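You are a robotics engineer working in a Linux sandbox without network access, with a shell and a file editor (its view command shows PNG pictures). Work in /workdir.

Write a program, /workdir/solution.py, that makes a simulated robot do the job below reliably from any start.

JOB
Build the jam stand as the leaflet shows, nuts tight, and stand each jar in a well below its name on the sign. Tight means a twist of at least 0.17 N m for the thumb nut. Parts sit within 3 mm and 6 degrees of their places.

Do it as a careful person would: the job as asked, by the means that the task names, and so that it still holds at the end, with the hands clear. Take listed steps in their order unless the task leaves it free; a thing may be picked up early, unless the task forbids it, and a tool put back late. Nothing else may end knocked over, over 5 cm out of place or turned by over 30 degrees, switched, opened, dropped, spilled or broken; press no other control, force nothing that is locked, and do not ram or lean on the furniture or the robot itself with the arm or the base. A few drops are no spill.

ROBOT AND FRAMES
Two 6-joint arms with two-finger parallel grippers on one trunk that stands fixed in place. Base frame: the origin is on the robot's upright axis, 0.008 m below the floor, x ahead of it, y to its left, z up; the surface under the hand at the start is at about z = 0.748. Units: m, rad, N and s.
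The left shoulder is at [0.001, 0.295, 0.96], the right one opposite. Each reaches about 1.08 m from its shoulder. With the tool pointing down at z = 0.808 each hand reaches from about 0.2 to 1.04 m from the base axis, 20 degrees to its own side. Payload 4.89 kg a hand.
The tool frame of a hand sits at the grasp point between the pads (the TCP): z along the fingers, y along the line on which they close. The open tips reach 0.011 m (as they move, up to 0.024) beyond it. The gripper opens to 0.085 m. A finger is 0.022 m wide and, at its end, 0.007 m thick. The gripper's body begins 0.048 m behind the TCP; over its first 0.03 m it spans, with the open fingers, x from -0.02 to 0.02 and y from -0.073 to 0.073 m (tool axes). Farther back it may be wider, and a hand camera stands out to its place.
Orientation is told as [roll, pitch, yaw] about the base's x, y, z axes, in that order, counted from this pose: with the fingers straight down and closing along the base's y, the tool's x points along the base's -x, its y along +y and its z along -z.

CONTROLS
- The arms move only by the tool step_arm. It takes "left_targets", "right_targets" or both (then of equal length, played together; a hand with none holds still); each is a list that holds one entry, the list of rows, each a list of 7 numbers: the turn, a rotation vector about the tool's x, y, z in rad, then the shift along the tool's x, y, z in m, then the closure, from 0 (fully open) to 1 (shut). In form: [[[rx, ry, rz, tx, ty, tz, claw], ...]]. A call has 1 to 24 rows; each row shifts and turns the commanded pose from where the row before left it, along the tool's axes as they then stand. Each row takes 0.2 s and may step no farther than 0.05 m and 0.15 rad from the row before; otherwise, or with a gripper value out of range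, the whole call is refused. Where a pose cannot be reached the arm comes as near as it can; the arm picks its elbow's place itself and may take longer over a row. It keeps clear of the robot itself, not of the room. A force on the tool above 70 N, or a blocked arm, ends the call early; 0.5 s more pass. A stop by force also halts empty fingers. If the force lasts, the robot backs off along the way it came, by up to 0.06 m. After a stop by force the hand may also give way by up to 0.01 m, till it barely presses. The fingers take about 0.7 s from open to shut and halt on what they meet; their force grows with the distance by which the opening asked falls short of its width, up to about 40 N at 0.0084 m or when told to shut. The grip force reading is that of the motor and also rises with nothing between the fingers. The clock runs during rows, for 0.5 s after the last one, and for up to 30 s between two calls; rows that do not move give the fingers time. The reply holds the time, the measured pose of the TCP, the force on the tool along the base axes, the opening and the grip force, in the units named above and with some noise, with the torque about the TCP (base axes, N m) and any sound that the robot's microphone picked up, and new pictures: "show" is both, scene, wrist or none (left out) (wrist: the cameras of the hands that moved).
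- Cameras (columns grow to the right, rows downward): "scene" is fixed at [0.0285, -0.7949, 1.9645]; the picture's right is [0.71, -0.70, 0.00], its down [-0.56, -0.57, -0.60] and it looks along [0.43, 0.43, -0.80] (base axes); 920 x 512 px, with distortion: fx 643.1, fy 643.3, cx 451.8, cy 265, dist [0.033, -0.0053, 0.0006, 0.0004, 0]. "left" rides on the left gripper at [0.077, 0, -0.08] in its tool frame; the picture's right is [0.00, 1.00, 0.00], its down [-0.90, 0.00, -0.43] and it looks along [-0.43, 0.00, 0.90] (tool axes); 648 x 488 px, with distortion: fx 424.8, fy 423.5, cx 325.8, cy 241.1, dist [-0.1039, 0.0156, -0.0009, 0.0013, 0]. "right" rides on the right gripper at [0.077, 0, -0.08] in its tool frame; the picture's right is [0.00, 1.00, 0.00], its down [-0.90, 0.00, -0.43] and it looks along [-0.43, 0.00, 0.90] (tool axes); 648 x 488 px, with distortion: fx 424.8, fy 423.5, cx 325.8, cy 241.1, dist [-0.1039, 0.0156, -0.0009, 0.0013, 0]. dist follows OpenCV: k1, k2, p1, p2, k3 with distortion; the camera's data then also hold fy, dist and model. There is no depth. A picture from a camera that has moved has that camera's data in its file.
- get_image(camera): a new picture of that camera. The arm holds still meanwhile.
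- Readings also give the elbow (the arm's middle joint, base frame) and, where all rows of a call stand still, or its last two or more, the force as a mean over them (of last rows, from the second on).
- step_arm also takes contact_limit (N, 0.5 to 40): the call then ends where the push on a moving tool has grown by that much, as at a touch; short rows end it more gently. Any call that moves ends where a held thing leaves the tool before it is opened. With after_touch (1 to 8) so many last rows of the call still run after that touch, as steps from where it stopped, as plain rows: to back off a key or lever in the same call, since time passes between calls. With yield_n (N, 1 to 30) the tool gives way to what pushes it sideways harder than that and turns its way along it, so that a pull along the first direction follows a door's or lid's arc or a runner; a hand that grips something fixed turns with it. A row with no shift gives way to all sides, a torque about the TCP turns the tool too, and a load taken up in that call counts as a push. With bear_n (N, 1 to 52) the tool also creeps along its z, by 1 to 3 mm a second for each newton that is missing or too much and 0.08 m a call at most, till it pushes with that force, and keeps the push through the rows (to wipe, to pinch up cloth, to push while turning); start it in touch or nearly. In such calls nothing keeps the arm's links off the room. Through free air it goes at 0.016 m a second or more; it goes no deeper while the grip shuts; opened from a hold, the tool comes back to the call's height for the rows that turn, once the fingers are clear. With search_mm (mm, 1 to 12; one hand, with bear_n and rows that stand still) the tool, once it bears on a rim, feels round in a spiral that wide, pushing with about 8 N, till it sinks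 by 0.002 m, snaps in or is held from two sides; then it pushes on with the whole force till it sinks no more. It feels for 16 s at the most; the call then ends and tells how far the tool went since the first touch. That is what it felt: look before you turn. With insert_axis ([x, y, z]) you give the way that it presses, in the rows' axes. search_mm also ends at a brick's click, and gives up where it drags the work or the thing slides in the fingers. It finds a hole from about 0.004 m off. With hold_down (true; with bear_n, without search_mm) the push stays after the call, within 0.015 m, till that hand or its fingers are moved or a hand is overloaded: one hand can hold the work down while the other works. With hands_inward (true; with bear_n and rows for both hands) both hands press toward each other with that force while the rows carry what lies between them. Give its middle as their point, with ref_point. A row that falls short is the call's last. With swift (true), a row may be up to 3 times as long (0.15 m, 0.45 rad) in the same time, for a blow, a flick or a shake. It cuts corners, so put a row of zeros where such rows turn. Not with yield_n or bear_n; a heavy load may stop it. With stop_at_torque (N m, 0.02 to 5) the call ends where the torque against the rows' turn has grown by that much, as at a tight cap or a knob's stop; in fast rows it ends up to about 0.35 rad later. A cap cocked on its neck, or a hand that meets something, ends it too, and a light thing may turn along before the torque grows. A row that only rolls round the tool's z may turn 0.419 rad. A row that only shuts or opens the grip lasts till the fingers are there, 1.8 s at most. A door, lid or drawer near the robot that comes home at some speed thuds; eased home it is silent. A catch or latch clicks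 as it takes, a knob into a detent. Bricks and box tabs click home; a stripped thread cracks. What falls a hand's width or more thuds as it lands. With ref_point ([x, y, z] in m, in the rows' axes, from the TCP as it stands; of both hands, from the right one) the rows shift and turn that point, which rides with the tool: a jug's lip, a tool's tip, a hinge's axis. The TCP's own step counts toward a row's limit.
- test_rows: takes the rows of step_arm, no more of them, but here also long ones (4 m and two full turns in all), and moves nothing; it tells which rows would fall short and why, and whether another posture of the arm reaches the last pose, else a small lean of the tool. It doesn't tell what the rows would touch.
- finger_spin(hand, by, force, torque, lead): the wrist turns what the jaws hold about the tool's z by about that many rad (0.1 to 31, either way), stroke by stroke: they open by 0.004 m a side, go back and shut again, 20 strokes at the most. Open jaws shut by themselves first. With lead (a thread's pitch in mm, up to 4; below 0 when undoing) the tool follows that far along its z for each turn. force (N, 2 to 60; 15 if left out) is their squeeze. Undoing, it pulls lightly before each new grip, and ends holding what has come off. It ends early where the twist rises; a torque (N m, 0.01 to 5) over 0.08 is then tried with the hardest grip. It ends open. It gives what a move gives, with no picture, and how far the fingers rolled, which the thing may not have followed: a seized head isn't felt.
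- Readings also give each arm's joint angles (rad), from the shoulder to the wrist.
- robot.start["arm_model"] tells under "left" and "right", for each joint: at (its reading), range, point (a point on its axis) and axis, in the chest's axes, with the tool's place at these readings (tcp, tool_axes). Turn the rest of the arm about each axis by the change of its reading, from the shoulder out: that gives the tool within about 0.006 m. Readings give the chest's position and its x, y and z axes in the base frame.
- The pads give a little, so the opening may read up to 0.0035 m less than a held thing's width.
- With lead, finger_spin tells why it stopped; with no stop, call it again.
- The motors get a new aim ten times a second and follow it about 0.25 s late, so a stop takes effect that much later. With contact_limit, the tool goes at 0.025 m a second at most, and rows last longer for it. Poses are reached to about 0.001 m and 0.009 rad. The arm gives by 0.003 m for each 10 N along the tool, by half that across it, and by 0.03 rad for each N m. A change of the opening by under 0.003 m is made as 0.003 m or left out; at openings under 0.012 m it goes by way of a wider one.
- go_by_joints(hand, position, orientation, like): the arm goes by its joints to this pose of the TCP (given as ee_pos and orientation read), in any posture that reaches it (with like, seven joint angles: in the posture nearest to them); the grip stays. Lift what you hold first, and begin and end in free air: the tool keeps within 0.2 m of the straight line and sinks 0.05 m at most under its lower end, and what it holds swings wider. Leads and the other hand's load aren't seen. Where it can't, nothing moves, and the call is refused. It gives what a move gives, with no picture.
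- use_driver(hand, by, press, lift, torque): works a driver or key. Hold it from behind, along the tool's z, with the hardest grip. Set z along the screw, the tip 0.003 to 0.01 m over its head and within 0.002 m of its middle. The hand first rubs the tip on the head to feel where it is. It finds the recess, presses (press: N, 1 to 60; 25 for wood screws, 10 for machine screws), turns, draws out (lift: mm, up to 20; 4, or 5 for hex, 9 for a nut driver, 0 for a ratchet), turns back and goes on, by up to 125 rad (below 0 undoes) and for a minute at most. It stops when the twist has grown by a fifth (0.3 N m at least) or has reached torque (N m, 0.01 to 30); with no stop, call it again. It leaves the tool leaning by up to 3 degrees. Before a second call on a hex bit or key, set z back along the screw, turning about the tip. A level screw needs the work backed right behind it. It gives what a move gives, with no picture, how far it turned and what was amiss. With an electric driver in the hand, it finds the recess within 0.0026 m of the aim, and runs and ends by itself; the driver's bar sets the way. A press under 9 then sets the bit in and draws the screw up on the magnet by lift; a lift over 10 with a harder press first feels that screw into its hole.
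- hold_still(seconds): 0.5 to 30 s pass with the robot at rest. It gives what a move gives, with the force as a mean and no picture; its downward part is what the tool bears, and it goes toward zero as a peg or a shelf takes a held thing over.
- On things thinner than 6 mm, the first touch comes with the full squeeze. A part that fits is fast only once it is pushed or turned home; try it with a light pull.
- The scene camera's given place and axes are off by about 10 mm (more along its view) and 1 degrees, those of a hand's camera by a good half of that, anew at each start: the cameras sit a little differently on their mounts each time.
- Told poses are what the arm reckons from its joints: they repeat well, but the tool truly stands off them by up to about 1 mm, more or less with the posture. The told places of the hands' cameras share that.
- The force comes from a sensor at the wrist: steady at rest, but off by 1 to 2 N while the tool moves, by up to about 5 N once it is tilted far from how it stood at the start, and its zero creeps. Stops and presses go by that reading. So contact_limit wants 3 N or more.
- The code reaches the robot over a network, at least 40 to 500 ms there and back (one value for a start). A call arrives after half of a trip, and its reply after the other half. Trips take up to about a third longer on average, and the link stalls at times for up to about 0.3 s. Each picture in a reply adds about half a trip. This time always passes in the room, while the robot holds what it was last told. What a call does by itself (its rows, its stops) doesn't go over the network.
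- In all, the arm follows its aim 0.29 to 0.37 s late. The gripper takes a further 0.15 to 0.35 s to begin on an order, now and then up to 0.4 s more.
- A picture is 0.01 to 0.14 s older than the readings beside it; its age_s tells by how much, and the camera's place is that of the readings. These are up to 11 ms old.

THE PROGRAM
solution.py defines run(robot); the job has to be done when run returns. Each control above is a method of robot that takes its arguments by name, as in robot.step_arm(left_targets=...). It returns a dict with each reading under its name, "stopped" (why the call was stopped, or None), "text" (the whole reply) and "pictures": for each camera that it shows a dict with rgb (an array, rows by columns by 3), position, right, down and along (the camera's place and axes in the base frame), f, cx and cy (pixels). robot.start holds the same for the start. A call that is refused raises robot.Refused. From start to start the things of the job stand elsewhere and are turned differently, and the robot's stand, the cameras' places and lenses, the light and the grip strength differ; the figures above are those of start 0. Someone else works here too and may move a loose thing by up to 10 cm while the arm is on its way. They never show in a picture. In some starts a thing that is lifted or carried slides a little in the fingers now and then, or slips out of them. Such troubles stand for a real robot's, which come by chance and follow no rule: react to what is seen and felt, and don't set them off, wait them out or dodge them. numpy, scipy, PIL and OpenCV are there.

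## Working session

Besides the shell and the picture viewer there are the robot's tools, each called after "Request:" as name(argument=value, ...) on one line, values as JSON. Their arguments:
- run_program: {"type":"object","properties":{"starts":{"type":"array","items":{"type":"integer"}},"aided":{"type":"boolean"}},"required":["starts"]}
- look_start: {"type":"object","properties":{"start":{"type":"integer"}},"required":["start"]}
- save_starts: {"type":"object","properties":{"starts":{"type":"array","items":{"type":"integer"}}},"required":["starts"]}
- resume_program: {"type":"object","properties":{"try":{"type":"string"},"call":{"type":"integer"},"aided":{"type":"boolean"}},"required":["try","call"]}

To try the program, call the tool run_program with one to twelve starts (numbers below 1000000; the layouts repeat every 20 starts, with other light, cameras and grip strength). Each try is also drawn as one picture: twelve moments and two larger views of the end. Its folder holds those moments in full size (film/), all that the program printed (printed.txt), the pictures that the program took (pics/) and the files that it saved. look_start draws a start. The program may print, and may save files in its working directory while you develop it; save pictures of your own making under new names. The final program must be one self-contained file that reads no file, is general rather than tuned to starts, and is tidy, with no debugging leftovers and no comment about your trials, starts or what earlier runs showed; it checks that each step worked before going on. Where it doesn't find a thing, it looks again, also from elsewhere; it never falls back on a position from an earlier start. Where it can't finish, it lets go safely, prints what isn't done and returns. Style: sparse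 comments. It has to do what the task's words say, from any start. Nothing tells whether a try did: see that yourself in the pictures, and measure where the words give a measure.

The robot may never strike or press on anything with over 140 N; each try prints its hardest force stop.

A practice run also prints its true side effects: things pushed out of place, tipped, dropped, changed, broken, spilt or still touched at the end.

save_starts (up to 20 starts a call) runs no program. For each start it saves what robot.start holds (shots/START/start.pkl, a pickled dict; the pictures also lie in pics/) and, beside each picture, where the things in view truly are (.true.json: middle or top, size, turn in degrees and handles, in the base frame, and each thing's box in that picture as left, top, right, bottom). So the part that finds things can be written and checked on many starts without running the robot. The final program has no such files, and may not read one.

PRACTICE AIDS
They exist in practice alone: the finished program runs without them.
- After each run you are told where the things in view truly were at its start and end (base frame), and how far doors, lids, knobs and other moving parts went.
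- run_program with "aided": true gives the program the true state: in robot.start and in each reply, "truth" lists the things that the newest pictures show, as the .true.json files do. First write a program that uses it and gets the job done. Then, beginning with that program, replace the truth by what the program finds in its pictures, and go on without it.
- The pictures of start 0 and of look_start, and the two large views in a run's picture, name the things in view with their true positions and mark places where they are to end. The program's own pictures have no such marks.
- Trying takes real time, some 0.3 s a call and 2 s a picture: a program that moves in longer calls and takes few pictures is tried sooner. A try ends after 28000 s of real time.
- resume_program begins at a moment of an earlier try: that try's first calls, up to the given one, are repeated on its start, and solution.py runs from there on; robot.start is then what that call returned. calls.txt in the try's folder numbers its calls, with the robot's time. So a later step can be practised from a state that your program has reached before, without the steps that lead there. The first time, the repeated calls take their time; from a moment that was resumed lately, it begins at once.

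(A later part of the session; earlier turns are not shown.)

```bash
cd /workdir && cat src/j_job.py
```

```text
# ---------------------------------------------------------------- the job

class Job:
    def __init__(self, robot):
        self.robot, self.room = robot, Room(robot)
        self.planner, self.handler = Planner(self.room), Handler(self.room)
        self.jams, self.jar_order, self.plan = JAMS, (JAMS, JAMS), None

    def inspect(self, part, sight, reader):
        """What the reader makes of a part's face. Sight is the heading, in the part's frame, along which it is seen."""
        room, views, reading = self.room, [], None
        arm = room.nearer_arm(part.middle)
        target = apply(part.T, part.shape.middle - yawed(sight)[:3, 0] * part.shape.high)
        for aside, slant in ((0, 35), (0, 22), (0, 14), (50, 35), (-50, 35)):
            if not reading:
                heading = wrap(yaw_of(part.T) + sight + aside * DEG)
                views += room.look_round(arm, [(target, heading, slant * DEG, 0.29)])
                reading = reader(part, views, room.scene)
        return reading

    def read_face(self, part, sight, reader):
        """Finds the marked face of a part, on the robot's side first, and turns the part's frame to suit."""
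        if np.cos(yaw_of(part.T) + sight) < 0:
            part.T = part.T @ HALF_TURN
        for _ in range(2):
            reading = self.inspect(part, sight, reader)
            if not reading:
                part.T = part.T @ HALF_TURN
            if reading is not None:
                return reading
        raise Trouble(f"the front of the {part.kind} cannot be made out")

    def prepare(self):
        room = self.room
        room.survey()
        self.read_face(room.plinth, 0, shows_label)
        for kind in KIT:
            room.find_missing(kind)
        for part in room.loose:
            if part.kind == "sign":
                self.jams = self.read_face(part, -np.pi / 2, read_sign)
            if part.kind in ("sign", "cheek") and part.T[2, 3] > room.floor + 0.0025:
                offset = (0, RACK_PITCH / 2 * (part.kind == "sign"), -0.005)
                room.racks.append(Part(part.kind + " rack", part.T @ pose(offset)))
        ways = {jam: sorted(norm(part.middle - room.plinth.middle) for part in room.loose if part.kind == jam)
                for jam in JAMS}
        self.jar_order = [sorted(JAMS, key=lambda jam: ways[jam][turn:]) for turn in (0, 1)]

    def slot(self, side):
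        plinth = self.room.plinth.T
        return plinth @ pose(np.array([0, SIDE[side] * np.sign(plinth[1, 1]) * SPAN, 20 - SLOT[2]]) * MM)

    def on_cheek(self, side, x, z):
        return self.room.stand[f"{side} cheek"].T @ pose(np.array([x, 0, z]) * MM)

    def across(self, x, z):
        a, b = (self.on_cheek(side, x, z)[:3, 3] for side in HANDS)
        along = (a - b) * np.sign(self.room.plinth.T[1, 1])
        return pose((a + b) / 2) @ yawed(np.arctan2(along[1], along[0]))

    def well(self, level, jam):
        x = WELLS[self.jams.index(jam)]
        return self.room.stand[f"{level} shelf"].T @ pose(np.array([x, 0, 14 - WELL[1]]) * MM)

    def steps(self):
        """The leaflet's steps: a name, the kind of part, and a function that tells its place."""
        steps = [(f"{side} cheek", "cheek", partial(self.slot, side)) for side in HANDS]
        sunk = NOTCH[2] + HALVING[1]
        steps.append(("rail", "rail", partial(self.across, -NOTCH[0], STEPS[0] - sunk)))
        for level, x, z in zip(("lower", "upper"), STUDS, STEPS):
            steps.append((f"{level} shelf", "shelf", partial(self.across, x, z)))
            steps += [(f"{level} {side} nut", "nut", partial(self.on_cheek, side, x, z + 14)) for side in HANDS]
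        steps.append(("sign", "sign", partial(self.across, NOTCH[0], 135 - sunk)))
        for level, jams in zip(("upper", "lower"), self.jar_order):
            steps += [(f"{level} {jam} jar", jam, partial(self.well, level, jam)) for jam in jams]
        return steps

    def choose(self, kind, place):
        """The next move toward getting a part of the kind to its place. A part that has strayed goes first."""
        room, planner = self.room, self.planner
        parts = [part for part in room.loose if part.kind == kind]
        if not parts:
            raise Trouble(f"no {kind} is to be seen")
        halt = partial(self.slot, "right") if kind == "cheek" and "left cheek" not in room.stand else None
        plans = [plan for plan in (planner.toward(part, place, halt) for part in parts) if plan.cost < np.inf]
        if plans:
            plan = min(plans, key=lambda p: (not p.part.strayed, p.cost + 30 * norm(p.part.middle - place()[:3, 3])))
        else:
            plan = planner.make_room(parts[0], place)
        if plan.cost == np.inf:
            raise Lost(parts[0], "cannot be grasped where it lies")
        note("==", plan.part.kind, plan.arm.hand, "cost %.1f tilt %.0f" % (plan.cost, np.arcsin(plan.grip[2, 0]) / DEG), plan.grip[:3, 3] / MM, "handover" if plan.sequel else "relay" * (plan.place is not place), "t", plan.arm.reply["time"])
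        return plan

    def install(self, name, kind, place):
        room, handler = self.room, self.handler
        for _ in range(6):
            if not any(arm.load for arm in room.arms):
                note(checkpoint(self, "%s %d" % (name, _calls[0])) if any(p.strayed for p in room.loose) else None)
                self.plan = self.choose(kind, place)
                handler.pick(self.plan)
            if self.plan.sequel:
                handler.hand_over(self.plan)
                self.plan = self.plan.sequel
            plan = self.plan
            if plan.place()[2, 3] < room.floor + 0.003:
                handler.set_down(plan.arm, plan.place() @ plan.put)
                continue
            handler.put(plan)
            if plan.place is place:
                room.loose.remove(plan.part)
                room.stand[name] = plan.part
                return
        raise Trouble(f"the {kind} takes too many moves")

    def retrieve(self, part, name, kind, place):
        """Looks round for a part that was lost, and for any other that it has disturbed."""
        room, near = self.room, part.middle
        for arm in room.arms:
            if norm(arm.T[:3, 3] - near) < 0.2:
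                self.handler.release(arm)
        room.loose.remove(part)
        views = room.look_over(np.r_[near[:2], room.floor + 0.03], 0.44)
        note(dump("lost", part, views, room))
        if views and part.kind == kind != "nut" and norm((near - place()[:3, 3])[:2]) < 0.03:
            if room.seated(part, place(), views):
                room.stand[name] = part
                return
        gone = [other for other in room.loose if is_gone(other, views, room.scene)]
        room.loose = [other for other in room.loose if other not in gone]
        for missing in [part, *gone]:
            room.recover(missing.kind, views, near, 0.35)

    def complete(self, name, kind, place):
        """Carries out one step, and tries again where it goes wrong."""
        room, lost, troubles = self.room, None, Counter()
        while name not in room.stand:
            if max(troubles.values(), default=0) == 5:
                raise Stuck(f"the {name} could not be fitted")
            try:
                if lost in room.loose:
                    self.retrieve(lost, name, kind, place)
                if name not in room.stand:
                    room.find_missing(kind)
                    self.install(name, kind, place)
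            except (Trouble, self.robot.Refused) as trouble:
                print(f"{name}: {trouble}")
                note("!!", name, trouble)
                lost = getattr(trouble, "part", None)
                troubles[str(trouble) if isinstance(trouble, Trouble) else "refused"] += 1

    def look_back(self):
        """Looks the finished stand over, and strikes off any jar that is no longer in its well."""
        room, middle = self.room, self.room.plinth.middle + 0.1 * UP
        arm = room.nearer_arm(middle)
        views = room.look_round(arm, [(middle, 0, 15 * DEG, 0.38), (middle, -arm.side * 80 * DEG, 25 * DEG, 0.38)])
        room.follow_stand(views)
        for name, part in list(room.stand.items()):
            note("  check", name, round(evidence(part, views, room.scene), 2), np.array(colour_share(part, views, room.scene)))
            if part.kind in JAMS and is_gone(part, views, room.scene):
                print(f"{name}: it is no longer in its well")
                del room.stand[name]

    def put_aside(self, arm):
        if arm.load:
            self.handler.set_down(arm, self.planner.free_spot(arm.load))

    def withdraw(self):
        """Sets down whatever is still held and takes both hands clear."""
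        for move, arm in itertools.product((self.put_aside, self.handler.let_go, self.room.park), self.room.arms):
            try:
                move(arm)
            except (Trouble, self.robot.Refused) as trouble:
                print(trouble)

    def undone(self):
        return [step for step in self.steps() if step[0] not in self.room.stand]


def run(robot):
    job = Job(robot)
    try:
        job.prepare()
        for _ in range(3):
            for step in job.undone():
                note(checkpoint(job, step[0]))
                job.complete(*step)
            job.look_back()
            if not job.undone():
                break
    except (Stuck, Trouble, robot.Refused) as trouble:
        print(f"Stopped: {trouble}")
    job.withdraw()
    names = [name for name, _, _ in job.undone()]
    print("Not done: " + ", ".join(names) if names else "The stand is built and stocked.")
```

```bash
cd /workdir && cat src/h_handle.py
```

```text
# ---------------------------------------------------------------- handling one part

HOVER = 0.028
SLACK = 0.008
TIGHT = 0.28                    # N m, with a margin over the 0.17 asked for
THREAD = 12 * np.pi             # the turn that takes a nut from the stud's tip to its seat


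def side_steps(kind, rings, push=UP):
    """Steps along and across a part that lead round where it was held up, after giving way to a sideways push."""
    places, notched = [np.zeros(3)], kind in ("rail", "sign")
    if norm(push[:2]) > 1.5:
        places.insert(0, -1.1 * MM * unit(push * (1, 1, 0)))
    for radius in (0.8, 1.5, 2.2, 3.0)[:rings + 2 * notched]:
        angles = 2 * np.pi * np.arange(0, 1, 1 / (4 if notched else round(7 * radius))) + np.pi / 2
        places += [radius * MM * np.array([np.cos(angle), np.sin(angle), 0]) for angle in angles] + places[:1]
    return np.diff(places, axis=0) * dict(cheek=(0.6, 1, 0), nut=1.7).get(kind, 1)


def on_its_stud(plan):
    """Whether the part is a nut that may have taken its thread already, and so must not be pulled."""
    offset = inverse(plan.place()) @ plan.part.T
    return plan.part.kind == "nut" and norm(offset[:2, 3]) < 0.005 and abs(offset[2, 3]) < 0.012


class Handler:
    def __init__(self, room):
        self.room = room

    def grasp(self, plan, way):
        """Brings the open fingers round the part, from the direction given, and shuts them on it."""
        arm, part = plan.arm, plan.part
        goal = part.T @ plan.pick @ plan.grip
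        arm.slide(shifted(goal, 0.05 * way))
        if arm.feel(goal, 6) and (arm.T - goal)[:3, 3] @ way > 0.003:
            raise Lost(part, "or something beside it was in the fingers' way")
        arm.set_fingers(0)
        note("  closed", arm.opening, arm.wrench, arm.read("grip_force"))
        if abs(arm.opening - span(part, plan.grip) + 0.001) > 0.0035:
            raise Lost(part, "was not between the fingers")
        grip, across = inverse(part.T @ plan.pick) @ arm.T, plan.grip[:3, 1]
        centred = grip[:3, 3] - across * ((grip - plan.grip)[:3, 3] @ across)
        arm.load, arm.grip = part, pose(centred, swing(grip[:3, 1], across)) @ pose(turn=grip[:3, :3])

    def pick(self, plan):
        room, arm, part = self.room, plan.arm, plan.part
        room.park(room.other(arm))
        arm.set_fingers(span(part, plan.grip) + SLACK)
        way = way_out(part.T @ plan.pick @ plan.grip if part.shape.round else part.T @ plan.grip)
        room.travel(arm, shifted(part.T @ plan.pick @ plan.grip, 0.07 * way))
        before, views = part.T, [arm.look()]
        score = settle(part, views, room.scene, rise=0.2)
        note("pick", part.kind, arm.hand, "evidence %.2f" % score, (part.T - before)[:3, 3] / MM)
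        if score < 0.5 or norm(part.T[:3, 3] - before[:3, 3]) > 0.007:
            note(show("moved", views, [part], room.scene))
            raise Lost(part, "is not where it was")
        for other in room.loose:
            if is_gone(other, views, room.scene):
                note(show("gone", views, [other], room.scene))
                raise Lost(other, "has been moved")
        self.grasp(plan, way)
        axis = (part.T @ plan.pick)[:3, 2]
        lift = (0.025 if part.kind in RACKED else 0.014) * (axis if axis[2] > 0.97 else UP)
        if not on_its_stud(plan) and arm.feel(shifted(arm.aim, lift), 15):
            raise Lost(part, "did not come free")

    def hand_over(self, plan):
        room, part, giver, sequel = self.room, plan.part, plan.arm, plan.sequel
        room.travel(giver, plan.place() @ plan.grip)
        sequel.arm.set_fingers(part.shape.width + 2.5 * SLACK)
        room.travel(sequel.arm, part.T @ sequel.pick @ sequel.grip @ BACK)
        views, pads = [room.look(arm) for arm in room.arms], giver.T @ pose((0, 0, 0.016))
        search([part], views, Freedom([part], (2, 1, 2), (1, 4, 1), pads), room.scene, 25)
        fit([part], views, [Freedom([part], 2, 2, pads)], room.scene, (2, 1, 0.5))
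        note("  handover slid", (giver.grip @ inverse(giver.T) @ part.T)[:3, 3] / MM, turn_of(giver.grip @ inverse(giver.T) @ part.T) / DEG, evidence(part, views, room.scene))
        note(show("handover", views, [part], room.scene))
        if evidence(part, views, room.scene) < 0.5:
            raise Trouble(f"the {part.kind} cannot be made out in the {giver.hand} hand")
        self.grasp(sequel, -(part.T @ sequel.pick @ sequel.grip)[:3, 2])
        giver.load = None
        giver.set_fingers(giver.opening + 1.5 * SLACK)
        giver.slide(giver.aim @ BACK)

    def watch(self, helper, goal, load):
        """The other hand's pictures of a load that hangs over its place."""
        s, facing = helper.side, wrap(2 * yaw_of(self.room.plinth.T)) / 2
        target = goal[:3, 3] + 0.04 * UP + (0 if load.shape.round else 0.07 * s * goal[1, 0] * goal[:3, 0])
        return self.room.look_round(helper, [(target, facing - s * 88 * DEG, 45 * DEG, 0.3),
                                             (target, facing - s * 25 * DEG, 50 * DEG, 0.33)])

    def gauge(self, arm, others):
        """Measures where the load is in the fingers, where it may have slid, together with the stand below it."""
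        room, load, own = self.room, arm.load, arm.look()
        views, pads = [own, *others], arm.T @ pose((0, 0, 0.012))
        room.follow_stand(views)
        start, results = load.T, []
        for sunk in MM * np.array([0, 0, 6, 12, 18, 24, 30]):
            load.T = shifted(start, -sunk * UP)
            if load.distance(pads[:3, 3]) > 0.014:
                break
            if results:
                search([load], views, Freedom([load], (4, 0, 4), (0, 4, 0), pads), room.scene, 15)
            fit([load], views, [Freedom([load], (2, 0.3, 2), (0.3, 2, 0.3), pads)], room.scene, (2, 1))
            results.append((agreement([load], views, room.scene), load.T))
            if results[-1][0] > 0.8:
                break
        _, load.T = max(results, key=lambda result: result[0], default=(0, start))
        freedoms = [Freedom([load], (1, 0.3, 1), (0.3, 1, 0.3), pads), Freedom([own, load], 0.5, 0.05, pads),
                    resting(list(room.stand.values()), 1, 0, 0.3)]
        freedoms += [resting([part], 0.4, 0.1, 0.15) for part in room.frame[1:]]
        freedoms += [Freedom([view], 0.5, 0.05) for view in others]
        fit(room.frame + [load], views, freedoms, room.scene, (1.5, 1, 0.4))
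        note("  gauge", len(views), "slid", (arm.grip @ inverse(arm.T) @ load.T)[:3, 3] / MM, turn_of(arm.grip @ inverse(arm.T) @ load.T) / DEG,
             "ev", np.array([r[0] for r in results]), "%.2f" % agreement([room.plinth], views, room.scene))
        note(show(load.kind, views, room.frame + [load], room.scene))
        arm.grip = inverse(load.T) @ arm.T

    def line_up(self, arm, T):
        """Brings the load exactly to a pose in free air, and returns the force and moment felt there."""
        arm.align(shifted(T, 0.0054 * UP) @ arm.grip, 0.01 if arm.load.shape.round else 0.0011)
        return np.mean([arm.nudge((*0.6 * (T - arm.load.T)[:2, 3], -0.0018)) for _ in range(3)], 0)

    def lower(self, arm, goal, effort):
        """Lowers the load into its seat, one end first, and tries close beside wherever it is held up.
        Returns whether it came to rest on the seat."""
        load, down = arm.load, -0.0015 * UP
        half = np.inf if load.shape.round else min(load.shape.high[0], SPAN * MM)
        slope = 0 if load.shape.round else 0.029
        zero = self.line_up(arm, shifted(goal, (ENTRY[load.kind] + 0.003 + 0.12 * slope) * UP) @ pitched(slope))
        held_at, steps, shifts = np.inf, iter(()), [down]
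        for _ in range(110):
            force, moment = (arm.nudge(*shifts) - zero).reshape(2, 3)
            height, shifts = load.T[2, 3] - goal[2, 3], [down]
            note("     .", (inverse(goal) @ load.T)[:3, 3] / MM, force @ goal[:3, :3], moment @ goal[:3, :3])
            if slope and height < 0.0062:
                arm.play([arm.aim @ inverse(arm.grip) @ pitched(-slope) @ arm.grip])
                slope = 0
            elif force[2] + abs(moment @ goal[:3, 1]) / half > 0.9 + effort:
                if height < 0.003:
                    return True
                if height < held_at - 0.003:
                    held_at, steps = height, iter(side_steps(load.kind, effort, force @ goal[:3, :3]))
                step = next(steps, None)
                note("    held at %.1f" % (height / MM))
                if step is None:
                    break
                lift = (0.0015 + 0.0003 * np.clip(force[2], 0, 8)) * UP
                shifts = [lift, goal[:3, :3] @ step + 0.0005 * UP, -lift - 0.0005 * UP]
            elif height < -0.003:
                break
        return False

    def set_on_stud(self, arm, goal, effort):
        """Feels the stud's tip with the nut's face, then looks for the place where the nut sinks deeper."""
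        aside = 0.003 * goal[:3, 1]
        zero = self.line_up(arm, shifted(goal, aside + (ENTRY["nut"] + 0.003) * UP))
        heights = []
        for step in (-aside, *side_steps("nut", effort), None):
            if not any((arm.nudge(-0.0013 * UP) - zero)[2] > 2.5 for _ in range(9)):
                return False
            heights.append(arm.load.T[2, 3] - goal[2, 3])
            note("    held at %.1f" % (heights[-1] / MM))
            if heights[-1] < max(heights) - 0.0013:
                return True
            if step is not None:
                arm.nudge((0.003 + (arm.T - arm.aim)[2, 3]) * UP, step)
        return False

    def nut_height(self, arm, nut, goal):
        """How far the nut on its stud stands above its seat."""
        room, views, results = self.room, [arm.look()], []
        for guess in (0, 0.003, 0.006):
            nut.T = shifted(goal, guess * UP)
            search([nut], views, resting([nut], 1.5, 0.7, 0), room.scene, 6)
            fit([nut], views, [resting([nut], 5, 5, 0)], room.scene, (1, 0.5, 0.3, 0.1))
            results.append((agreement([nut], views, room.scene), nut.T))
        score, nut.T = max(results, key=lambda result: result[0])
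        note("  nut at", (inverse(goal) @ nut.T)[:3, 3] / MM, "ev %.2f" % score)
        if score < 0.4:
            note(show("spin", views, [nut], room.scene))
            raise Lost(nut, "came off its stud")
        return nut.T[2, 3] - goal[2, 3]

    def screw(self, arm, goal):
        """Spins the nut down till it has twice taken the full twist. A nut that jams is taken off again."""
        nut, arm.load = arm.load, None
        rolled = firm = 0
        for _ in range(14):
            slipping = rolled > 1.3 * THREAD
            stopped = arm.spin(3 if firm or slipping else 31, 0.8 * TIGHT if slipping else TIGHT)
            rolled += arm.reply["fingers rolled"]
            note("  spin", (inverse(goal) @ arm.T)[:3, 3] / MM, sounds(arm.reply))
            down = self.nut_height(arm, nut, goal) < (0.004 if rolled > 0.85 * THREAD else 0.0028)
            firm += down and "torque asked" in stopped
            if firm == 2:
                return True
            arm.slide(pose(nut.T[:3, 3] + (0.0055 + tip_reach(nut.shape.width)) * UP)
                      @ yawed(yaw_of(arm.T @ TOOL_DOWN)) @ TOOL_DOWN)
            if "twist" in stopped and not down:
                break
        if firm:
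            return True
        for _ in range(4):
            arm.spin(-31, 2 * TIGHT)
            note("  unspin", sounds(arm.reply), arm.opening)
            if arm.opening < nut.shape.width + 0.002:
                arm.load, arm.claw = nut, 1.0
                return False
        raise Stuck("a nut is stuck on its stud")

    def release(self, arm):
        """Opens the fingers a little and draws the hand straight up."""
        if arm.claw == 1:
            arm.load = None
            arm.set_fingers(arm.opening + SLACK)
        arm.slide(shifted(arm.aim, 0.07 * UP), 0.01)

    def insert(self, plan):
        """Carries the load to its place and works it in, with more effort at each attempt."""
        room, arm, part, place = self.room, plan.arm, plan.part, plan.place
        helper, hover = room.other(arm), (ENTRY[part.kind] + HOVER) * UP
        room.park(helper)
        room.travel(arm, shifted(place() @ plan.put @ arm.grip, hover))
        for effort in (1, 2, 3):
            self.gauge(arm, self.watch(helper, place(), part))
            goal = place() @ plan.put
            astray = norm((part.T - goal)[:2, 3]) > 0.012
            if astray or effort > 1:
                room.park(helper)
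            if astray:
                room.travel(arm, shifted(goal @ arm.grip, hover))
                continue
            if part.kind == "nut":
                if self.set_on_stud(arm, goal, effort) and self.screw(arm, goal):
                    return
            elif self.lower(arm, goal, effort):
                return
            arm.feel(shifted(arm.aim, hover - (part.T - goal)[2, 3] * UP), 12)
        raise Trouble(f"the {part.kind} does not go into its place")

    def put(self, plan):
        room, arm, part = self.room, plan.arm, plan.part
        if not (on_its_stud(plan) and self.screw(arm, plan.place())):
            self.insert(plan)
        self.release(arm)
        if part.kind != "nut" and not room.seated(part, plan.place(), [arm.look(), room.look(room.other(arm))]):
            raise Lost(part, "is not in its place")

    def let_go(self, arm):
        """Lowers the load, if there is one, till it rests on something, and leaves it there."""
        if arm.load:
            arm.feel(shifted(arm.aim, (self.room.floor - 0.007 - arm.load.bottom) * UP), 4, 0.002)
            self.release(arm)

    def set_down(self, arm, spot):
        """Stands the load on the table."""
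        part = arm.load
        self.room.park(self.room.other(arm))
        self.room.travel(arm, shifted(spot @ arm.grip, 0.035 * UP))
        self.let_go(arm)
        part.T = spot
```

```bash
cd /workdir && cat src/g_plan.py
```

```text
# ---------------------------------------------------------------- choosing a hand and a grasp

HOLDS = dict(  # where the pads' lowest corner goes on a part, x and z in mm, and the price of that hold
    cheek=((18, 64, 0), (18, 72, 2), (0, 64, 3), (40, 72, 5)),
    rail=((0, 14, 0), (0, 17, 1), (40, 15, 2), (-40, 15, 2), (0, 21.5, 45)),
    sign=((0, 49, 0), (0, 61, 3), (25, 55, 5), (-25, 55, 5)),
    shelf=((0, 2, 0), (20, 2, 4), (-20, 2, 4), (40, 2, 12), (-40, 2, 12)),
    nut=((0, 3, 0), (5, 1.5, 15), (-5, 1.5, 15), (0, 10, 20)),
    **dict.fromkeys(JAMS, ((0, 14, 0), (0, 23, 2), (0, 32, 6))))
EDGE_HOLDS = dict(  # where the fingers can span a part that lies on its side: x, lower and upper z, in mm
    cheek=[(x, 0, STEPS[0]) for x in (-33, -78)],
    rail=[(x, 0, 26) for x in (-80, -45, 0, 45, 80)],
    sign=[(x, HALVING[1], 85) for x in (-SPAN, SPAN)],
    shelf=[(x, 0, 14) for x in (-54, 54)],
    nut=[(x, 0, NUT[1]) for x in (-4, 0, 4)],
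    **dict.fromkeys(JAMS, [(x, 0, JAR[1]) for x in (-8, 0, 8)]))
ENTRY = dict(cheek=0.012, rail=0.027, sign=0.027, shelf=0.022, nut=0.008, **dict.fromkeys(JAMS, 0.008))
BACK = pose((0, 0, -0.11))


class Plan:
    """An arm, its tool's pose on a part, where the part goes, and how it is turned when picked and when put.
    With a sequel, the place is in the air and the other arm carries on from there."""

    def __init__(self, cost=np.inf, arm=None, part=None, grip=None, place=None, pick=None, put=None, sequel=None):
        self.cost, self.arm, self.part, self.grip = cost, arm, part, grip
        self.place, self.pick, self.put, self.sequel = place, pick, put, sequel

    def __lt__(self, other):
        return self.cost < other.cost


def pinches(width, holds, tilts, flips):
    """Tool poses that come down z and close across y, each with its price."""
    pads = pose((0, 0, 0.011 - tip_reach(width)))
    for (x, z, price), tilt, flip in itertools.product(holds, np.multiply(tilts, DEG), flips):
        middle = np.array([x, 0, z + 11 * (np.cos(tilt) + abs(np.sin(tilt)))]) * MM
        yield pose(middle) @ pitched(tilt) @ yawed(flip) @ TOOL_DOWN @ pads, price + (tilt / (18 * DEG)) ** 2


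def top_grasps(part, tilts=range(-48, 49, 8)):
    body = hand_spheres(part.shape.width)
    body = body[body[:, 3] > 0.012]
    flips = (0, np.pi) if part.kind in ("cheek", "sign") else (0,)
    return [(grip, price) for grip, price in pinches(part.shape.width, HOLDS[part.kind], tilts, flips)
            if (part.shape.distance(apply(grip, body[:, :3])) > body[:, 3] + 0.005).all()]


def bottom_grasps(part):
    over = pose(2 * part.shape.middle) @ rolled(np.pi)
    return [(over @ grip, price) for grip, price in top_grasps(part) if part.kind != "cheek"]


def edge_grasps(part):
    grasps, depth = [], part.shape.high[1] / MM - min(part.shape.width / MM - 1.7, 25)
    for (x, low, high), side in itertools.product(EDGE_HOLDS[part.kind], (-1, 1)):
        face = pose((0, 0, (low + high) / 2 * MM)) @ rolled(side * np.pi / 2)
        tilts = [45 * np.sign(x)] if part.kind == "sign" else range(-45, 46, 15)
        grasps += [(face @ grip, price)
                   for grip, price in pinches((high - low) * MM, [(x, depth, 6 + abs(x) / 30)], tilts, (0, np.pi))]
    return grasps


def lying_grasps(part):
    """The grasps in which a round part can be laid on its side."""
    ends = [(yawed(np.pi / 2) @ grip, price) for grip, price in edge_grasps(part)]
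    return bottom_grasps(part) + ends + top_grasps(part, range(-120, -59, 15))


def way_out(poses):
    """The steepest direction along the pads, in which they come to a part."""
    across = poses[..., :3, 1]
    return unit(UP - across[..., 2:] * across)


def span(part, grip):
    """How wide the part is between the pads."""
    if abs(grip[2, 1]) < 0.7:
        return part.shape.width
    _, low, high = EDGE_HOLDS[part.kind][0]
    return (high - low) * MM


def hands_gap(part, first, second):
    """The least gap between two hands that hold a part, with their fingers a little open."""
    a, b = (hand_spheres(min(span(part, grip) + 0.02, OPEN)) for grip in (first, second))
    apart = norm(apply(first, a[:, :3])[:, None] - apply(second, b[:, :3]))
    return (apart - a[:, 3:] - b[:, 3]).min()


def symmetries(part):
    count = 24 if part.shape.round else 1 if part.kind in ("cheek", "sign") else 2
    return [yawed(2 * np.pi * i / count) for i in range(count)]


def on_its_side(shape):
    return pose(shape.high[1] * UP) @ pitched(np.pi / 2) @ pose(-shape.middle)


def pick_variants(part):
    """The ways a part may stand when the fingers have closed on it, with prices. The rail stands so close
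    to the sign that the hand has to lean it away, as far as its rack allows."""
    leans = (0, 10, -10) if part.kind == "rail" else (0,)
    return [(pose(0.005 * UP, (lean * DEG, 0, 0)) @ pose(-0.005 * UP) @ S, abs(lean))
            for S in symmetries(part) for lean in leans]


class Planner:
    def __init__(self, room):
        self.room = room

    def prices(self, arm, part, poses, width, roll_weight=1):
        """How awkward each tool pose on a part is; infinite where it is out of reach or collides."""
        poses, before = np.array([poses, poses])
        before[:, :3, 3] += way_out(poses) * (0.07, 0.07, 0) + (ENTRY[part.kind] + 0.006) * UP
        able = Posture(arm.hand, before).possible & (poses[:, 2, 2] < -0.35)
        prices = np.full(len(poses), np.inf)
        if able.any():
            posture = Posture(arm.hand, poses[able])
            centres, radii = posture.spheres(width + 0.007)
            if part.strayed:
                centres = np.hstack([centres + back * way_out(poses[able])[:, None] for back in (0, 0.02, 0.04, 0.06)])
                radii = np.tile(radii, 4)
            known, unknown = self.room.gaps(centres, radii, without=part)
            strain = Posture(arm.hand, pose(0.08 * UP) @ poses[able]).stretch - 0.8
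            prices[able] = (np.where(known > 0.0005, (np.maximum(0.009 - known, 0) / 0.002) ** 2, np.inf)
                            + (np.maximum(0.03 - unknown, 0) / 0.012) ** 2 + (np.maximum(strain, 0) / 0.012) ** 2
                            + roll_weight * (posture.roll / (100 * DEG)) ** 2)
        return prices

    def direct(self, part, place, grasps, rest=np.eye(4), roll_weight=1):
        """The best way to bring a part to a place in one of the grasps."""
        picks, pick_prices = zip(*pick_variants(part))
        goal, puts, plan = place(), [S @ rest for S in symmetries(part)], Plan()
        for (grip, price), arm in itertools.product(sorted(grasps, key=lambda grasp: grasp[1]), self.room.arms):
            if price < plan.cost:
                take = self.prices(arm, part, [part.T @ S @ grip for S in picks], span(part, grip)) + pick_prices
                if price + take.min() < plan.cost:
                    give = self.prices(arm, part, [goal @ S @ grip for S in puts], span(part, grip), roll_weight)
                    plan = min(plan, Plan(price + take.min() + give.min(), arm, part, grip, place,
                                          picks[take.argmin()], puts[give.argmin()]))
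        return plan

    def meeting(self, part, giver, first, second):
        """The best pose, and its price, for a part that both hands hold from above, the giver with the first grip."""
        room, (across, down) = self.room, unit(np.array([first[:3, 2] - second[:3, 2], first[:3, 2] + second[:3, 2]]))
        frame = pose((first + second)[:3, 3] / 2, np.array([np.cross(down, across), across, -down]).T)
        places = np.array(list(itertools.product(np.arange(0.5, 0.95, 0.08), np.arange(-0.3, 0.31, 0.1),
                                                 room.floor + np.array([0.08, 0.13, 0.19, 0.26, 0.33]))))
        poses = np.array([pose(place) @ yawed(yaw * DEG) for place in places[depth_in(room.table, places) > 0.1]
                          for yaw in 90 * (1 + giver.side) + np.arange(-60, 61, 20)]) @ inverse(frame)
        cost = 60 * (poses @ frame)[:, 2, 3] - 60 * room.floor
        points = part.shape.rims[::6, :3] @ poses[:, :3, :3].swapaxes(1, 2) + poses[:, None, :3, 3]
        cost[np.minimum(*room.gaps(points, np.array(0.03), part)) < 0] = np.inf
        for arm, grip in ((giver, first), (room.other(giver), second), (room.other(giver), second @ BACK)):
            cost[~Posture(arm.hand, poses @ grip).possible] = np.inf
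            cost[cost < np.inf] += 3 * self.prices(arm, part, poses[cost < np.inf] @ grip, span(part, grip))
        return poses[cost.argmin()], cost.min()

    def handover(self, part, place):
        """The best way for one hand to lift a fallen part, and for the other to take it on to a place."""
        pairs, puts, grasps = [], symmetries(part), top_grasps(part)
        firsts = edge_grasps(part) + [(S @ grip, price) for grip, price in grasps + bottom_grasps(part) for S in puts]
        for giver, taker in itertools.permutations(self.room.arms):
            takes = [(price + self.prices(giver, part, [part.T @ grip], span(part, grip))[0], grip)
                     for grip, price in firsts]
            takes = sorted((take for take in takes if take[0] < np.inf), key=lambda take: take[0])[:12]
            for grip, price in grasps if takes else ():
                give = price + self.prices(taker, part, [place() @ S @ grip for S in puts], part.shape.width)
                for (cost, first), pick in itertools.product(takes if give.min() < np.inf else (), puts):
                    apart = first[:3, 2] @ (pick @ grip)[:3, 2]
                    if -0.45 < apart < 0.45 and hands_gap(part, first, pick @ grip) > 0.012:
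                        sequel = Plan(0, taker, part, grip, place, pick, puts[give.argmin()])
                        pairs.append(Plan(cost + give.min(), giver, part, first, None, np.eye(4), None, sequel))
        pairs = sorted(pairs)[:60:4]
        for plan in pairs:
            T, price = self.meeting(part, plan.arm, plan.grip, plan.sequel.pick @ plan.sequel.grip)
            plan.place, plan.cost = T.copy, plan.cost + price + 20
        return min(pairs, default=Plan())

    def toward(self, part, place, halt=None):
        """The best plan that takes a part to its place or, failing that, to where it can be grasped anew."""
        def onward():
            if part.kind == "nut":
                return self.direct(part, place, top_grasps(part, [0])[:1], roll_weight=6)
            return self.direct(part, place, top_grasps(part))

        plans = [onward()]
        if plans[0].cost > 40:
            halt = halt or self.free_spot(part).copy
            first = self.direct(part, halt, top_grasps(part))
            if first.cost > 40 and part.shape.round:
                first = min(first, self.direct(part, halt, lying_grasps(part), on_its_side(part.shape)))
            elif first.cost > 40:
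                plans.append(self.handover(part, place))
                first = min(first, self.handover(part, halt))
            origin, part.T = part.T, halt()
            first.cost += 25 + onward().cost
            plans, part.T = plans + [first], origin
        return min(plans)

    def make_room(self, part, place):
        """A plan that moves a neighbour aside which keeps the hands from a part."""
        plans = [Plan()]
        nearest = sorted(self.room.loose, key=lambda other: part.distance(apply(other.T, other.shape.core)).min())
        for other in nearest[1:4]:
            spot = self.free_spot(other)
            plan = self.direct(other, spot.copy, top_grasps(other))
            origin, other.T = other.T, spot
            plan.cost += self.toward(part, place).cost
            plans, other.T = plans + [plan], origin
        return min(plans)

    def free_spot(self, part):
        """An open place on the table that both arms reach."""
        places = grid(WORKSPACE[::2], self.room.floor, 0.02).reshape(-1, 3)
        places = places[depth_in(self.room.table, places) > 0.05]
        far = np.max([norm(places[:, :2] - (0.06, 0.42 * side)) for side in (-1, 1)], 0)
        places, far = places[far < 0.95], far[far < 0.95]
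        best_score, best = -np.inf, None
        for yaw in (0,) if part.shape.round else np.arange(0, np.pi, 15 * DEG):
            points = places[:, None] + apply(yawed(yaw), part.shape.rims[::8, :3])
            gap = np.min([gaps_to([other for other in self.room.scene if other is not part], points, 0, 0.08),
                          self.room.clutter.query(points)[0], depth_in(self.room.table, points)], (0, 2))
            score = gap - 0.3 * np.maximum(far - 0.87, 0) - 0.02 * far
            if score.max() > best_score:
                best_score, best = score.max(), pose(places[score.argmax()]) @ yawed(yaw)
        return best
```

```bash
cd /workdir && cat src/f_room.py
```

```text
# ---------------------------------------------------------------- the room: what is where, and ways through it

KIT = dict(plinth=1, shelf=2, strawberry=2, gooseberry=2, blackberry=2, cheek=2, sign=1, rail=1, apricot=2, nut=4)
RACKED = ("cheek", "sign", "rail")
SQUARE = np.array([(-1, -1), (1, -1), (1, 1), (-1, 1)])
SIZES = np.array([0.005, 0.013, 0.023, 0.05])       # classes of the spheres' radii


class Room:
    def __init__(self, robot):
        self.arms = [Arm(robot, hand) for hand in HANDS]
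        self.floor, self.table = 0.745, WORKSPACE
        self.stand, self.loose, self.racks = {}, [], []
        self.clutter, self.palette, self.sweeps = KDTree(np.zeros((1, 3))), None, 0

    @property
    def parts(self):
        return [*self.stand.values(), *self.loose]

    @property
    def scene(self):
        return self.parts + self.racks

    @property
    def plinth(self):
        return self.stand["plinth"]

    @property
    def frame(self):
        return [part for part in self.stand.values() if not part.shape.round]

    def nearer_arm(self, point):
        """The arm on the point's side; the other one is taken out of its way."""
        arm = self.arms[int(point[1] < 0)]
        self.park(self.other(arm))
        return arm

    def other(self, arm):
        return self.arms[arm is self.arms[0]]

    def gaps(self, centres, radii, without=None):
        """For each pose the least gap from its spheres to the parts or the table, and to anything else."""
        known = gaps_to([part for part in self.scene if part is not without], centres, radii)
        height = centres[..., 2] - radii - self.floor
        known = np.minimum(known, height + 0.005 * ((radii < 0.005) & (height > 0)))
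        unknown = self.clutter.query(centres, distance_upper_bound=0.12)[0] - radii - 0.01
        return known.min(-1), np.minimum(unknown.min(-1), 0.06)

    def gap_to_other(self, arm, centres, radii):
        others, sizes = self.other(arm).spheres()
        large = sizes > 0.006
        return np.min([(norm(centres - c) - radii - r).min(-1) for c, r in zip(others[large], sizes[large])], 0)

    def clearance(self, arm, poses, slack):
        """The least gap that the arm and its load keep on a way, and by how much they close in on the clutter."""
        centres, radii = arm.swept(poses, slack)
        known, unknown = self.gaps(centres, radii, arm.load)
        crowding = min(unknown[0], unknown[-1], 0.024) - unknown.min()
        return min(known.min(), self.gap_to_other(arm, centres, radii).min()), crowding

    def route(self, arm, goal):
        """The poses of the lowest clear way to a goal: up, across and down. None if there is no way."""
        start, best, best_gap = arm.aim, None, -np.inf
        for height in np.arange(min(start[2, 3], goal[2, 3]), max(self.floor + 0.5, start[2, 3] + 0.01), 0.025):
            A, B = (shifted(T, max(0, height - T[2, 3]) * UP) for T in (start, goal))
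            across = [within_reach(arm.hand, A), *arm.line(A, B)]
            known, crowding = self.clearance(arm, across, 0.15)
            way = arm.line(start, A) + across[1:] + arm.line(B, goal)
            gap = min(known, 0.028 - crowding / 3, self.gap_to_other(arm, *arm.swept(way, 0)).min() + 0.005)
            if known > 0.005 and gap > best_gap + 0.001:
                best, best_gap = way, gap
            if best_gap > 0.025:
                break
        return best

    def relief(self, without):
        """For each size of sphere a map of the height that it has to keep above."""
        heights = np.full(grid(WORKSPACE[::2], 0, VOXEL).shape[:2], self.floor + 0.009, np.float32)
        for part in self.scene:
            for polygon, corners in outlines(part, lambda points: (points[:, 1::-1] - WORKSPACE[0, ::-1]) / VOXEL):
                if part is not without:
                    top = apply(part.T, corners)[:, 2].max()
                    heights = np.maximum(heights, cv2.fillConvexPoly(0 * heights, polygon, top + 0.02))
        widths = 2 * np.ceil((SIZES + 0.01) / VOXEL).astype(int) + 1
        return np.array([cv2.dilate(heights, cv2.getStructuringElement(cv2.MORPH_ELLIPSE, (w, w))) for w in widths])

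    def low_route(self, arm, goal):
        """The poses of a slow way that keeps a load low over the table, round things rather than over them,
        and off the table's edge. None if there is no such way."""
        start, relief, rng = arm.aim, self.relief(arm.load), np.random.default_rng(0)
        shares = np.r_[0, np.linspace(0, 1, 1 + len(arm.line(start, goal, 0.014))), 1]
        straight = np.array(between(arm.hand, start, goal, shares))
        places, (centres, radii) = straight[:, :3, 3], arm.swept(straight, 0.06)
        waves = np.sin(np.pi * np.outer(shares, (1, 2, 3))) / (1, 2, 3) * (0.05 + norm(places[-1] - places[0]))
        hang = places[:, None, 2] - centres[..., 2] + radii
        tracks = []
        for size in np.linspace(0, 0.35, 500):
            detour = waves @ rng.normal(0, size, (3, 2))
            cells = np.rint((centres[..., :2] + detour[:, None] - WORKSPACE[0]) / VOXEL).astype(int)
            x, y = np.moveaxis(np.clip(cells, 0, np.subtract(relief.shape[1:], 1)), -1, 0)
            z = (relief[np.digitize(radii, SIZES[:-1]), x, y] + hang).max(1)
            z = np.maximum(z, places[:, 2] * (shares % 1 == 0))
            z = ndimage.grey_closing(ndimage.maximum_filter1d(z, 3), 5)
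            track = np.vstack([places[0], np.c_[places[:, :2] + detour, z][1:-1], places[-1]])
            risk = 0.02 + track[:, 2] - hang.max(1) - self.floor + 2 * np.maximum(0.08 - depth_in(self.table, track), 0)
            tracks.append((norm(np.diff(track, axis=0)) @ (risk[1:] + risk[:-1]), track))
        for _, track in sorted(tracks, key=lambda entry: entry[0])[:120:4]:
            corners = [within_reach(arm.hand, pose(place, T[:3, :3])) for place, T in zip(track, straight)]
            known, crowding = self.clearance(arm, corners[1:-1], 0.06)
            if known > 0.008 and crowding < 0.008:
                return [T for A, B in zip(corners, corners[1:]) for T in between(
                    arm.hand, A, B, np.linspace(0, 1, 2 + int(norm(B[:3, 3] - A[:3, 3]) / 0.021))[1:])]
        return None

    def travel(self, arm, goal, tolerance=0.015):
        if norm(arm.T - goal).max() < 0.02 and norm(arm.T[:3, 3] - goal[:3, 3]) < 0.005:
            return
        poses = (arm.load and self.low_route(arm, goal)) or self.route(arm, goal)
        if poses is None:
            raise Trouble(f"there is no clear way for the {arm.hand} arm")
        if arm.fly(poses) or norm(arm.T[:3, 3] - poses[-1][:3, 3]) > tolerance:
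            note(arm.reply["text"][-500:])
            raise Trouble(f"the {arm.hand} arm was stopped on its way")

    def park(self, arm):
        self.travel(arm, arm.home)

    def look(self, arm):
        view = arm.look()
        view.mask_spheres(*self.other(arm).spheres())
        return view

    def observe(self, arm, target, heading, slant, distance, unlike=()):
        """A picture of a target from a clear place near the one wished for, or None."""
        options = np.array(list(itertools.product(heading + DEG * np.arange(-90, 91, 15),
                                                  np.clip(slant + DEG * np.array([-12, 0, 12, 24]), 0, 68 * DEG),
                                                  distance * np.array([1, 1.2, 1.45]))))
        poses = np.array([viewpoint(target, d, h, s) for h, s, d in options])
        posture = Posture(arm.hand, poses)
        spheres = posture.spheres(OPEN)
        known, unknown = self.gaps(*spheres)
        cost = (((options - (heading, slant, distance)) / (25 * DEG, 15 * DEG, 0.08)) ** 2).sum(1)
        cost += 300 * np.maximum(0.04 - unknown, 0)
        sight = unit((poses @ CAMERA_MOUNT)[:, :3, 3] - target)
        for view in unlike:
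            cost += 40 * np.maximum(sight @ unit(view.eye - target) - 0.8, 0)
        ray = target + sight[:, None] * np.linspace(0.1, distance, 6)[:, None]
        cost += 10 * (self.gap_to_other(arm, ray, 0.02) < 0)
        cost[~posture.possible | (posture.stretch > 0.806)] = np.inf
        cost[(known < 0.04) | (self.gap_to_other(arm, *spheres) < 0.06)] = np.inf
        for index in np.argsort(cost)[:4]:
            if np.isfinite(cost[index]) and self.route(arm, poses[index]):
                self.travel(arm, poses[index], tolerance=0.08)
                if arm.claw:
                    arm.set_fingers(OPEN)
                return self.look(arm)
        return None

    def look_round(self, arm, wishes):
        views = []
        for wish in wishes:
            views += filter(None, [self.observe(arm, *wish, unlike=views)])
        return views

    def sweep(self, slant=0.0):
        """Pictures that cover the whole table."""
        views = []
        for arm in self.arms:
            self.park(self.other(arm))
            arm.set_fingers(OPEN)
            s = arm.side
            for x, y, heading, lean in ((0.66, 0.05, 0, 14), (0.87, 0.05, -20, 28), (0.87, 0.28, 0, 28),
                                        (0.87, 0.5, 20, 28), (0.66, 0.3, 0, 14), (0.66, 0.52, 0, 14)):
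                goal = viewpoint((x, s * y, self.floor), 0.52, s * heading * DEG, lean * DEG + slant)
                self.travel(arm, within_reach(arm.hand, goal))
                views.append(arm.look())
        return views

    def survey(self):
        """Finds the plinth, calibrates the cameras on it, then finds the other parts."""
        views = self.sweep()
        for arm in self.arms:
            arm.camera.balance([view for view in views if view.camera is arm.camera])
        self.table = table_outline(views, self.floor)
        plinth = next(guesses("plinth", views, self.table, self.floor), None)
        if plinth is None:
            raise Trouble("the plinth is not to be seen")
        self.clutter = KDTree(clutter_points(views, [plinth], self.table, self.floor))
        for arm in self.arms[::-1]:
            s, facing = arm.side, yaw_of(plinth.T)
            target = apply(plinth.T, (-0.02, s * 0.1, 0.01))
            for heading, slant in ((-115, 25), (-60, 42), (0, 42), (50, 22)):
                views += self.look_round(arm, [(target, facing + s * heading * DEG, slant * DEG, 0.36)])
            self.park(arm)
        parts = [plinth]
        calibrate(parts, views, (16, 8, 4, 2), 15, by_colour=True)
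        for _ in range(2):
            for arm in self.arms:
                own = [view for view in views if view.camera is arm.camera]
                search(parts, own, Freedom(own, 4, (0.4, 0.4, 0.3)), parts, 18)
            calibrate(parts, views, (2, 1))
        for view in views:
            view.free = view.mask_fingers()
        if evidence(plinth, views, parts) < 0.5:
            raise Trouble("the plinth could not be measured")
        for kind, number in list(KIT.items())[1:]:
            parts += find(kind, number, views, parts, self.table, plinth.T[2, 3] + 0.003 * (kind in RACKED))
        calibrate(parts, views, (2, 1, 0.5))
        calibrate(parts, views, (0.7, 0.3), wobble=1)
        self.stand, self.loose, self.floor = dict(plinth=plinth), parts[1:], plinth.T[2, 3]
        self.clutter = KDTree(clutter_points(views, parts, self.table, self.floor))
        self.palette = Palette(views, parts)
        note("survey", [(p.kind, p.T[:3, 3].round(4).tolist(), round(evidence(p, views, parts), 2)) for p in parts])

    def look_over(self, point, distance):
        """Pictures of a place from above and from three sides."""
        arm = self.nearer_arm(point)
        return self.look_round(arm, [(point, -arm.side * heading * DEG, slant * DEG, distance)
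                                     for heading, slant in ((20, 8), (100, 38), (10, 42), (-70, 35))])

    def recover(self, kind, views, near, reach):
        """Takes a close look wherever the views hint at a missing part, till it is found."""
        for peak in itertools.islice(Volume(kind, views, self, near, reach).peaks(), 3):
            close = self.look_over(peak, 0.19 + 1.5 * SHAPES[kind].radius)
            part = find_fallen(kind, close or views, self, peak)
            note(dump("close", Part(kind, pose(peak)), close, self, part))
            if part:
                self.loose.append(part)
                return

    def find_missing(self, kind):
        """Searches the whole table again, from other angles, if a part of the kind is not accounted for."""
        missing = KIT[kind] - sum(part.kind == kind for part in self.parts)
        if missing:
            self.sweeps += 1
            views = self.sweep((0, -12, 12)[self.sweeps % 3] * DEG)
            for _ in range(missing):
                self.recover(kind, views, self.plinth.middle, 1.0)

    def move_stand(self, T):
        change = T @ inverse(self.plinth.T)
        for part in self.stand.values():
            part.T = change @ part.T

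    def follow_stand(self, views):
        """Lays the stand, as far as it is built, on the views; finds it anew if it has been moved."""
        stand, base, results = list(self.stand.values()), self.plinth.T, []
        elsewhere = itertools.islice(guesses("plinth", views, base[:2, 3] + 0.13 * SQUARE, self.floor), 3)
        for guess in itertools.chain([self.plinth], elsewhere):
            if results:
                self.move_stand(guess.T if guess.T[:3, 0] @ base[:3, 0] > 0 else guess.T @ HALF_TURN)
                fit(self.frame, views, [resting(stand, 12, 0, 5)], self.scene, (12, 6, 3), by_colour=True)
            search(self.frame, views, resting(stand, 2, 0, 0.7), self.scene, 10)
            fit(self.frame, views, [resting(stand, 1, 0, 0.3)], self.scene)
            results.append((agreement(self.frame, views, self.scene) - 0.1 * bool(results), self.plinth.T))
            note("  stand", (self.plinth.T - base)[:2, 3] / MM, results[-1][0])
            if results[-1][0] > 0.72:
                break
        score, T = max(results, key=lambda result: result[0])
        self.move_stand(T if score > 0.55 else base)
        if score <= 0.55:
            raise Trouble("the stand is not where it was")

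    def seated(self, part, place, views):
        """Whether the views show the part in its place on the stand."""
        part.T = place
        stand, scene = [*self.stand.values(), part], [*self.scene, part]
        freedoms = [resting([part], 0.4, 0.2, 0.15), resting(stand, 1, 0, 0.3)]
        fit(self.frame + [part], views, freedoms + [Freedom([view], 0.5, 0.05) for view in views], scene, (2, 1, 0.4))
        note("  placed", (inverse(place) @ part.T)[:3, 3] / MM, "ev %.2f %.2f" % (agreement([part], views, scene), evidence(part, views, scene)))
        note(show("placed", views, self.frame + [part], scene))
        score = (agreement([part], views, scene) + evidence(part, views, scene)) / 2
        return score > (0.6 if part.shape.round else 0.8) and not upside_down(part, views, scene)
```

```bash
cd /workdir && cat runs/026_start15/printed.txt | cut -c1-200 | tail -30; ls runs/026_start15 | head -60; cat dev/drops.py
```

```text
calls.txt
close_399.pkl
close_498.pkl
close_527.pkl
close_556.pkl
close_585.pkl
film
film.png
log.txt
lost_391.pkl
lost_466.pkl
lost_490.pkl
lost_519.pkl
lost_548.pkl
lost_577.pkl
lost_685.pkl
pics
printed.txt
solution.py
state_left_cheek.pkl
state_lower_apricot_jar.pkl
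state_lower_blackberry_jar.pkl
state_lower_gooseberry_jar.pkl
state_lower_shelf.pkl
state_lower_strawberry_jar.pkl
state_rail.pkl
state_right_cheek.pkl
state_sign.pkl
state_upper_apricot_jar.pkl
state_upper_blackberry_jar.pkl
state_upper_gooseberry_jar.pkl
state_upper_gooseberry_jar_399.pkl
state_upper_gooseberry_jar_411.pkl
state_upper_shelf.pkl
state_upper_strawberry_jar.pkl
state_upper_strawberry_jar_498.pkl
state_upper_strawberry_jar_527.pkl
state_upper_strawberry_jar_556.pkl
state_upper_strawberry_jar_585.pkl
trace.txt
v0064_cheek.jpg
v0091_placed.jpg
v0105_cheek.jpg
v0129_placed.jpg
v0144_rail.jpg
v0182_placed.jpg
v0197_shelf.jpg
v0231_placed.jpg
v0246_shelf.jpg
v0284_placed.jpg
v0301_sign.jpg
v0338_placed.jpg
v0353_blackberry.jpg
v0368_placed.jpg
v0428_gooseberry.jpg
v0444_placed.jpg
v0466_placed.jpg
v0490_placed.jpg
v0612_apricot.jpg
v0629_placed.jpg

# ---- dev: let go of the load somewhere on its way
_drop = []; _dropped = {}
_rng = np.random.default_rng(int(_time.time() * 1000) % 2 ** 31)
_low = Room.low_route
def _low_route(self, arm, goal):
    poses = _low(self, arm, goal); part = arm.load
    if poses and len(poses) > 8 and _dropped.get(id(part), 0) < MAX_DROPS and _rng.random() < DROP.get(part.kind, 0):
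        _dropped[id(part)] = _dropped.get(id(part), 0) + 1
        _drop[:] = [int(_rng.integers(len(poses))), max(0, 1 - (arm.opening + 0.007) / OPEN)]
        note("DROP", part.kind, _drop[0], len(poses))
    else:
        _dropped[id(part)] = MAX_DROPS
    return poses
Room.low_route = _low_route
def _step_arm(self, **kw):
    f = _Robot.__getattr__(self, "step_arm")
    if not _drop: return f(**kw)
    key = "left_targets" if "left_targets" in kw else "right_targets"; rows = kw[key][0]
    if _drop[0] >= len(rows):
        _drop[0] -= len(rows); r = f(**kw)
        if r["stopped"]: _drop.clear()
        return r
    k, claw = _drop; _drop.clear()
    f(**{key: [rows[:k] + [row[:6] + [claw] for row in rows[k:k + 2]]]})
    return dict(f(**{key: [[[0] * 6 + [1]] * 3]}), stopped="let go")
_Robot.step_arm = _step_arm
_steps = Job.steps
Job.steps = lambda self: [s for s in _steps(self) if not any(w in s[0] for w in SKIP)]
if QUICK_NUTS:
    def _screw(self, arm, goal):
        arm.load = None; arm.spin(9, TIGHT); return True
    Handler.screw = _screw
    _seated = Room.seated
    def _seat(self, part, place, views):
        if part.kind != "nut": return _seated(self, part, place, views)
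        part.T = shifted(place, 0.005 * UP); return True
    Room.seated = _seat
_complete = Job.complete
def _go_on(self, name, kind, place):
    try: _complete(self, name, kind, place)
    except Stuck:
        if not SHAPES[kind].round: raise
        r = self.room; note("GIVEN UP", name)
        for p in [p for p in r.loose if p.kind == kind and p.strayed]: r.loose.remove(p); r.racks.append(p)
        KIT[kind] = sum(p.kind == kind for p in r.parts)
Job.complete = _go_on
_print = print
def print(*a, **k):
    if "file" in k or not ": " in str(a[0]) or "Error" in str(a[0]): _print(*a, **k)
```

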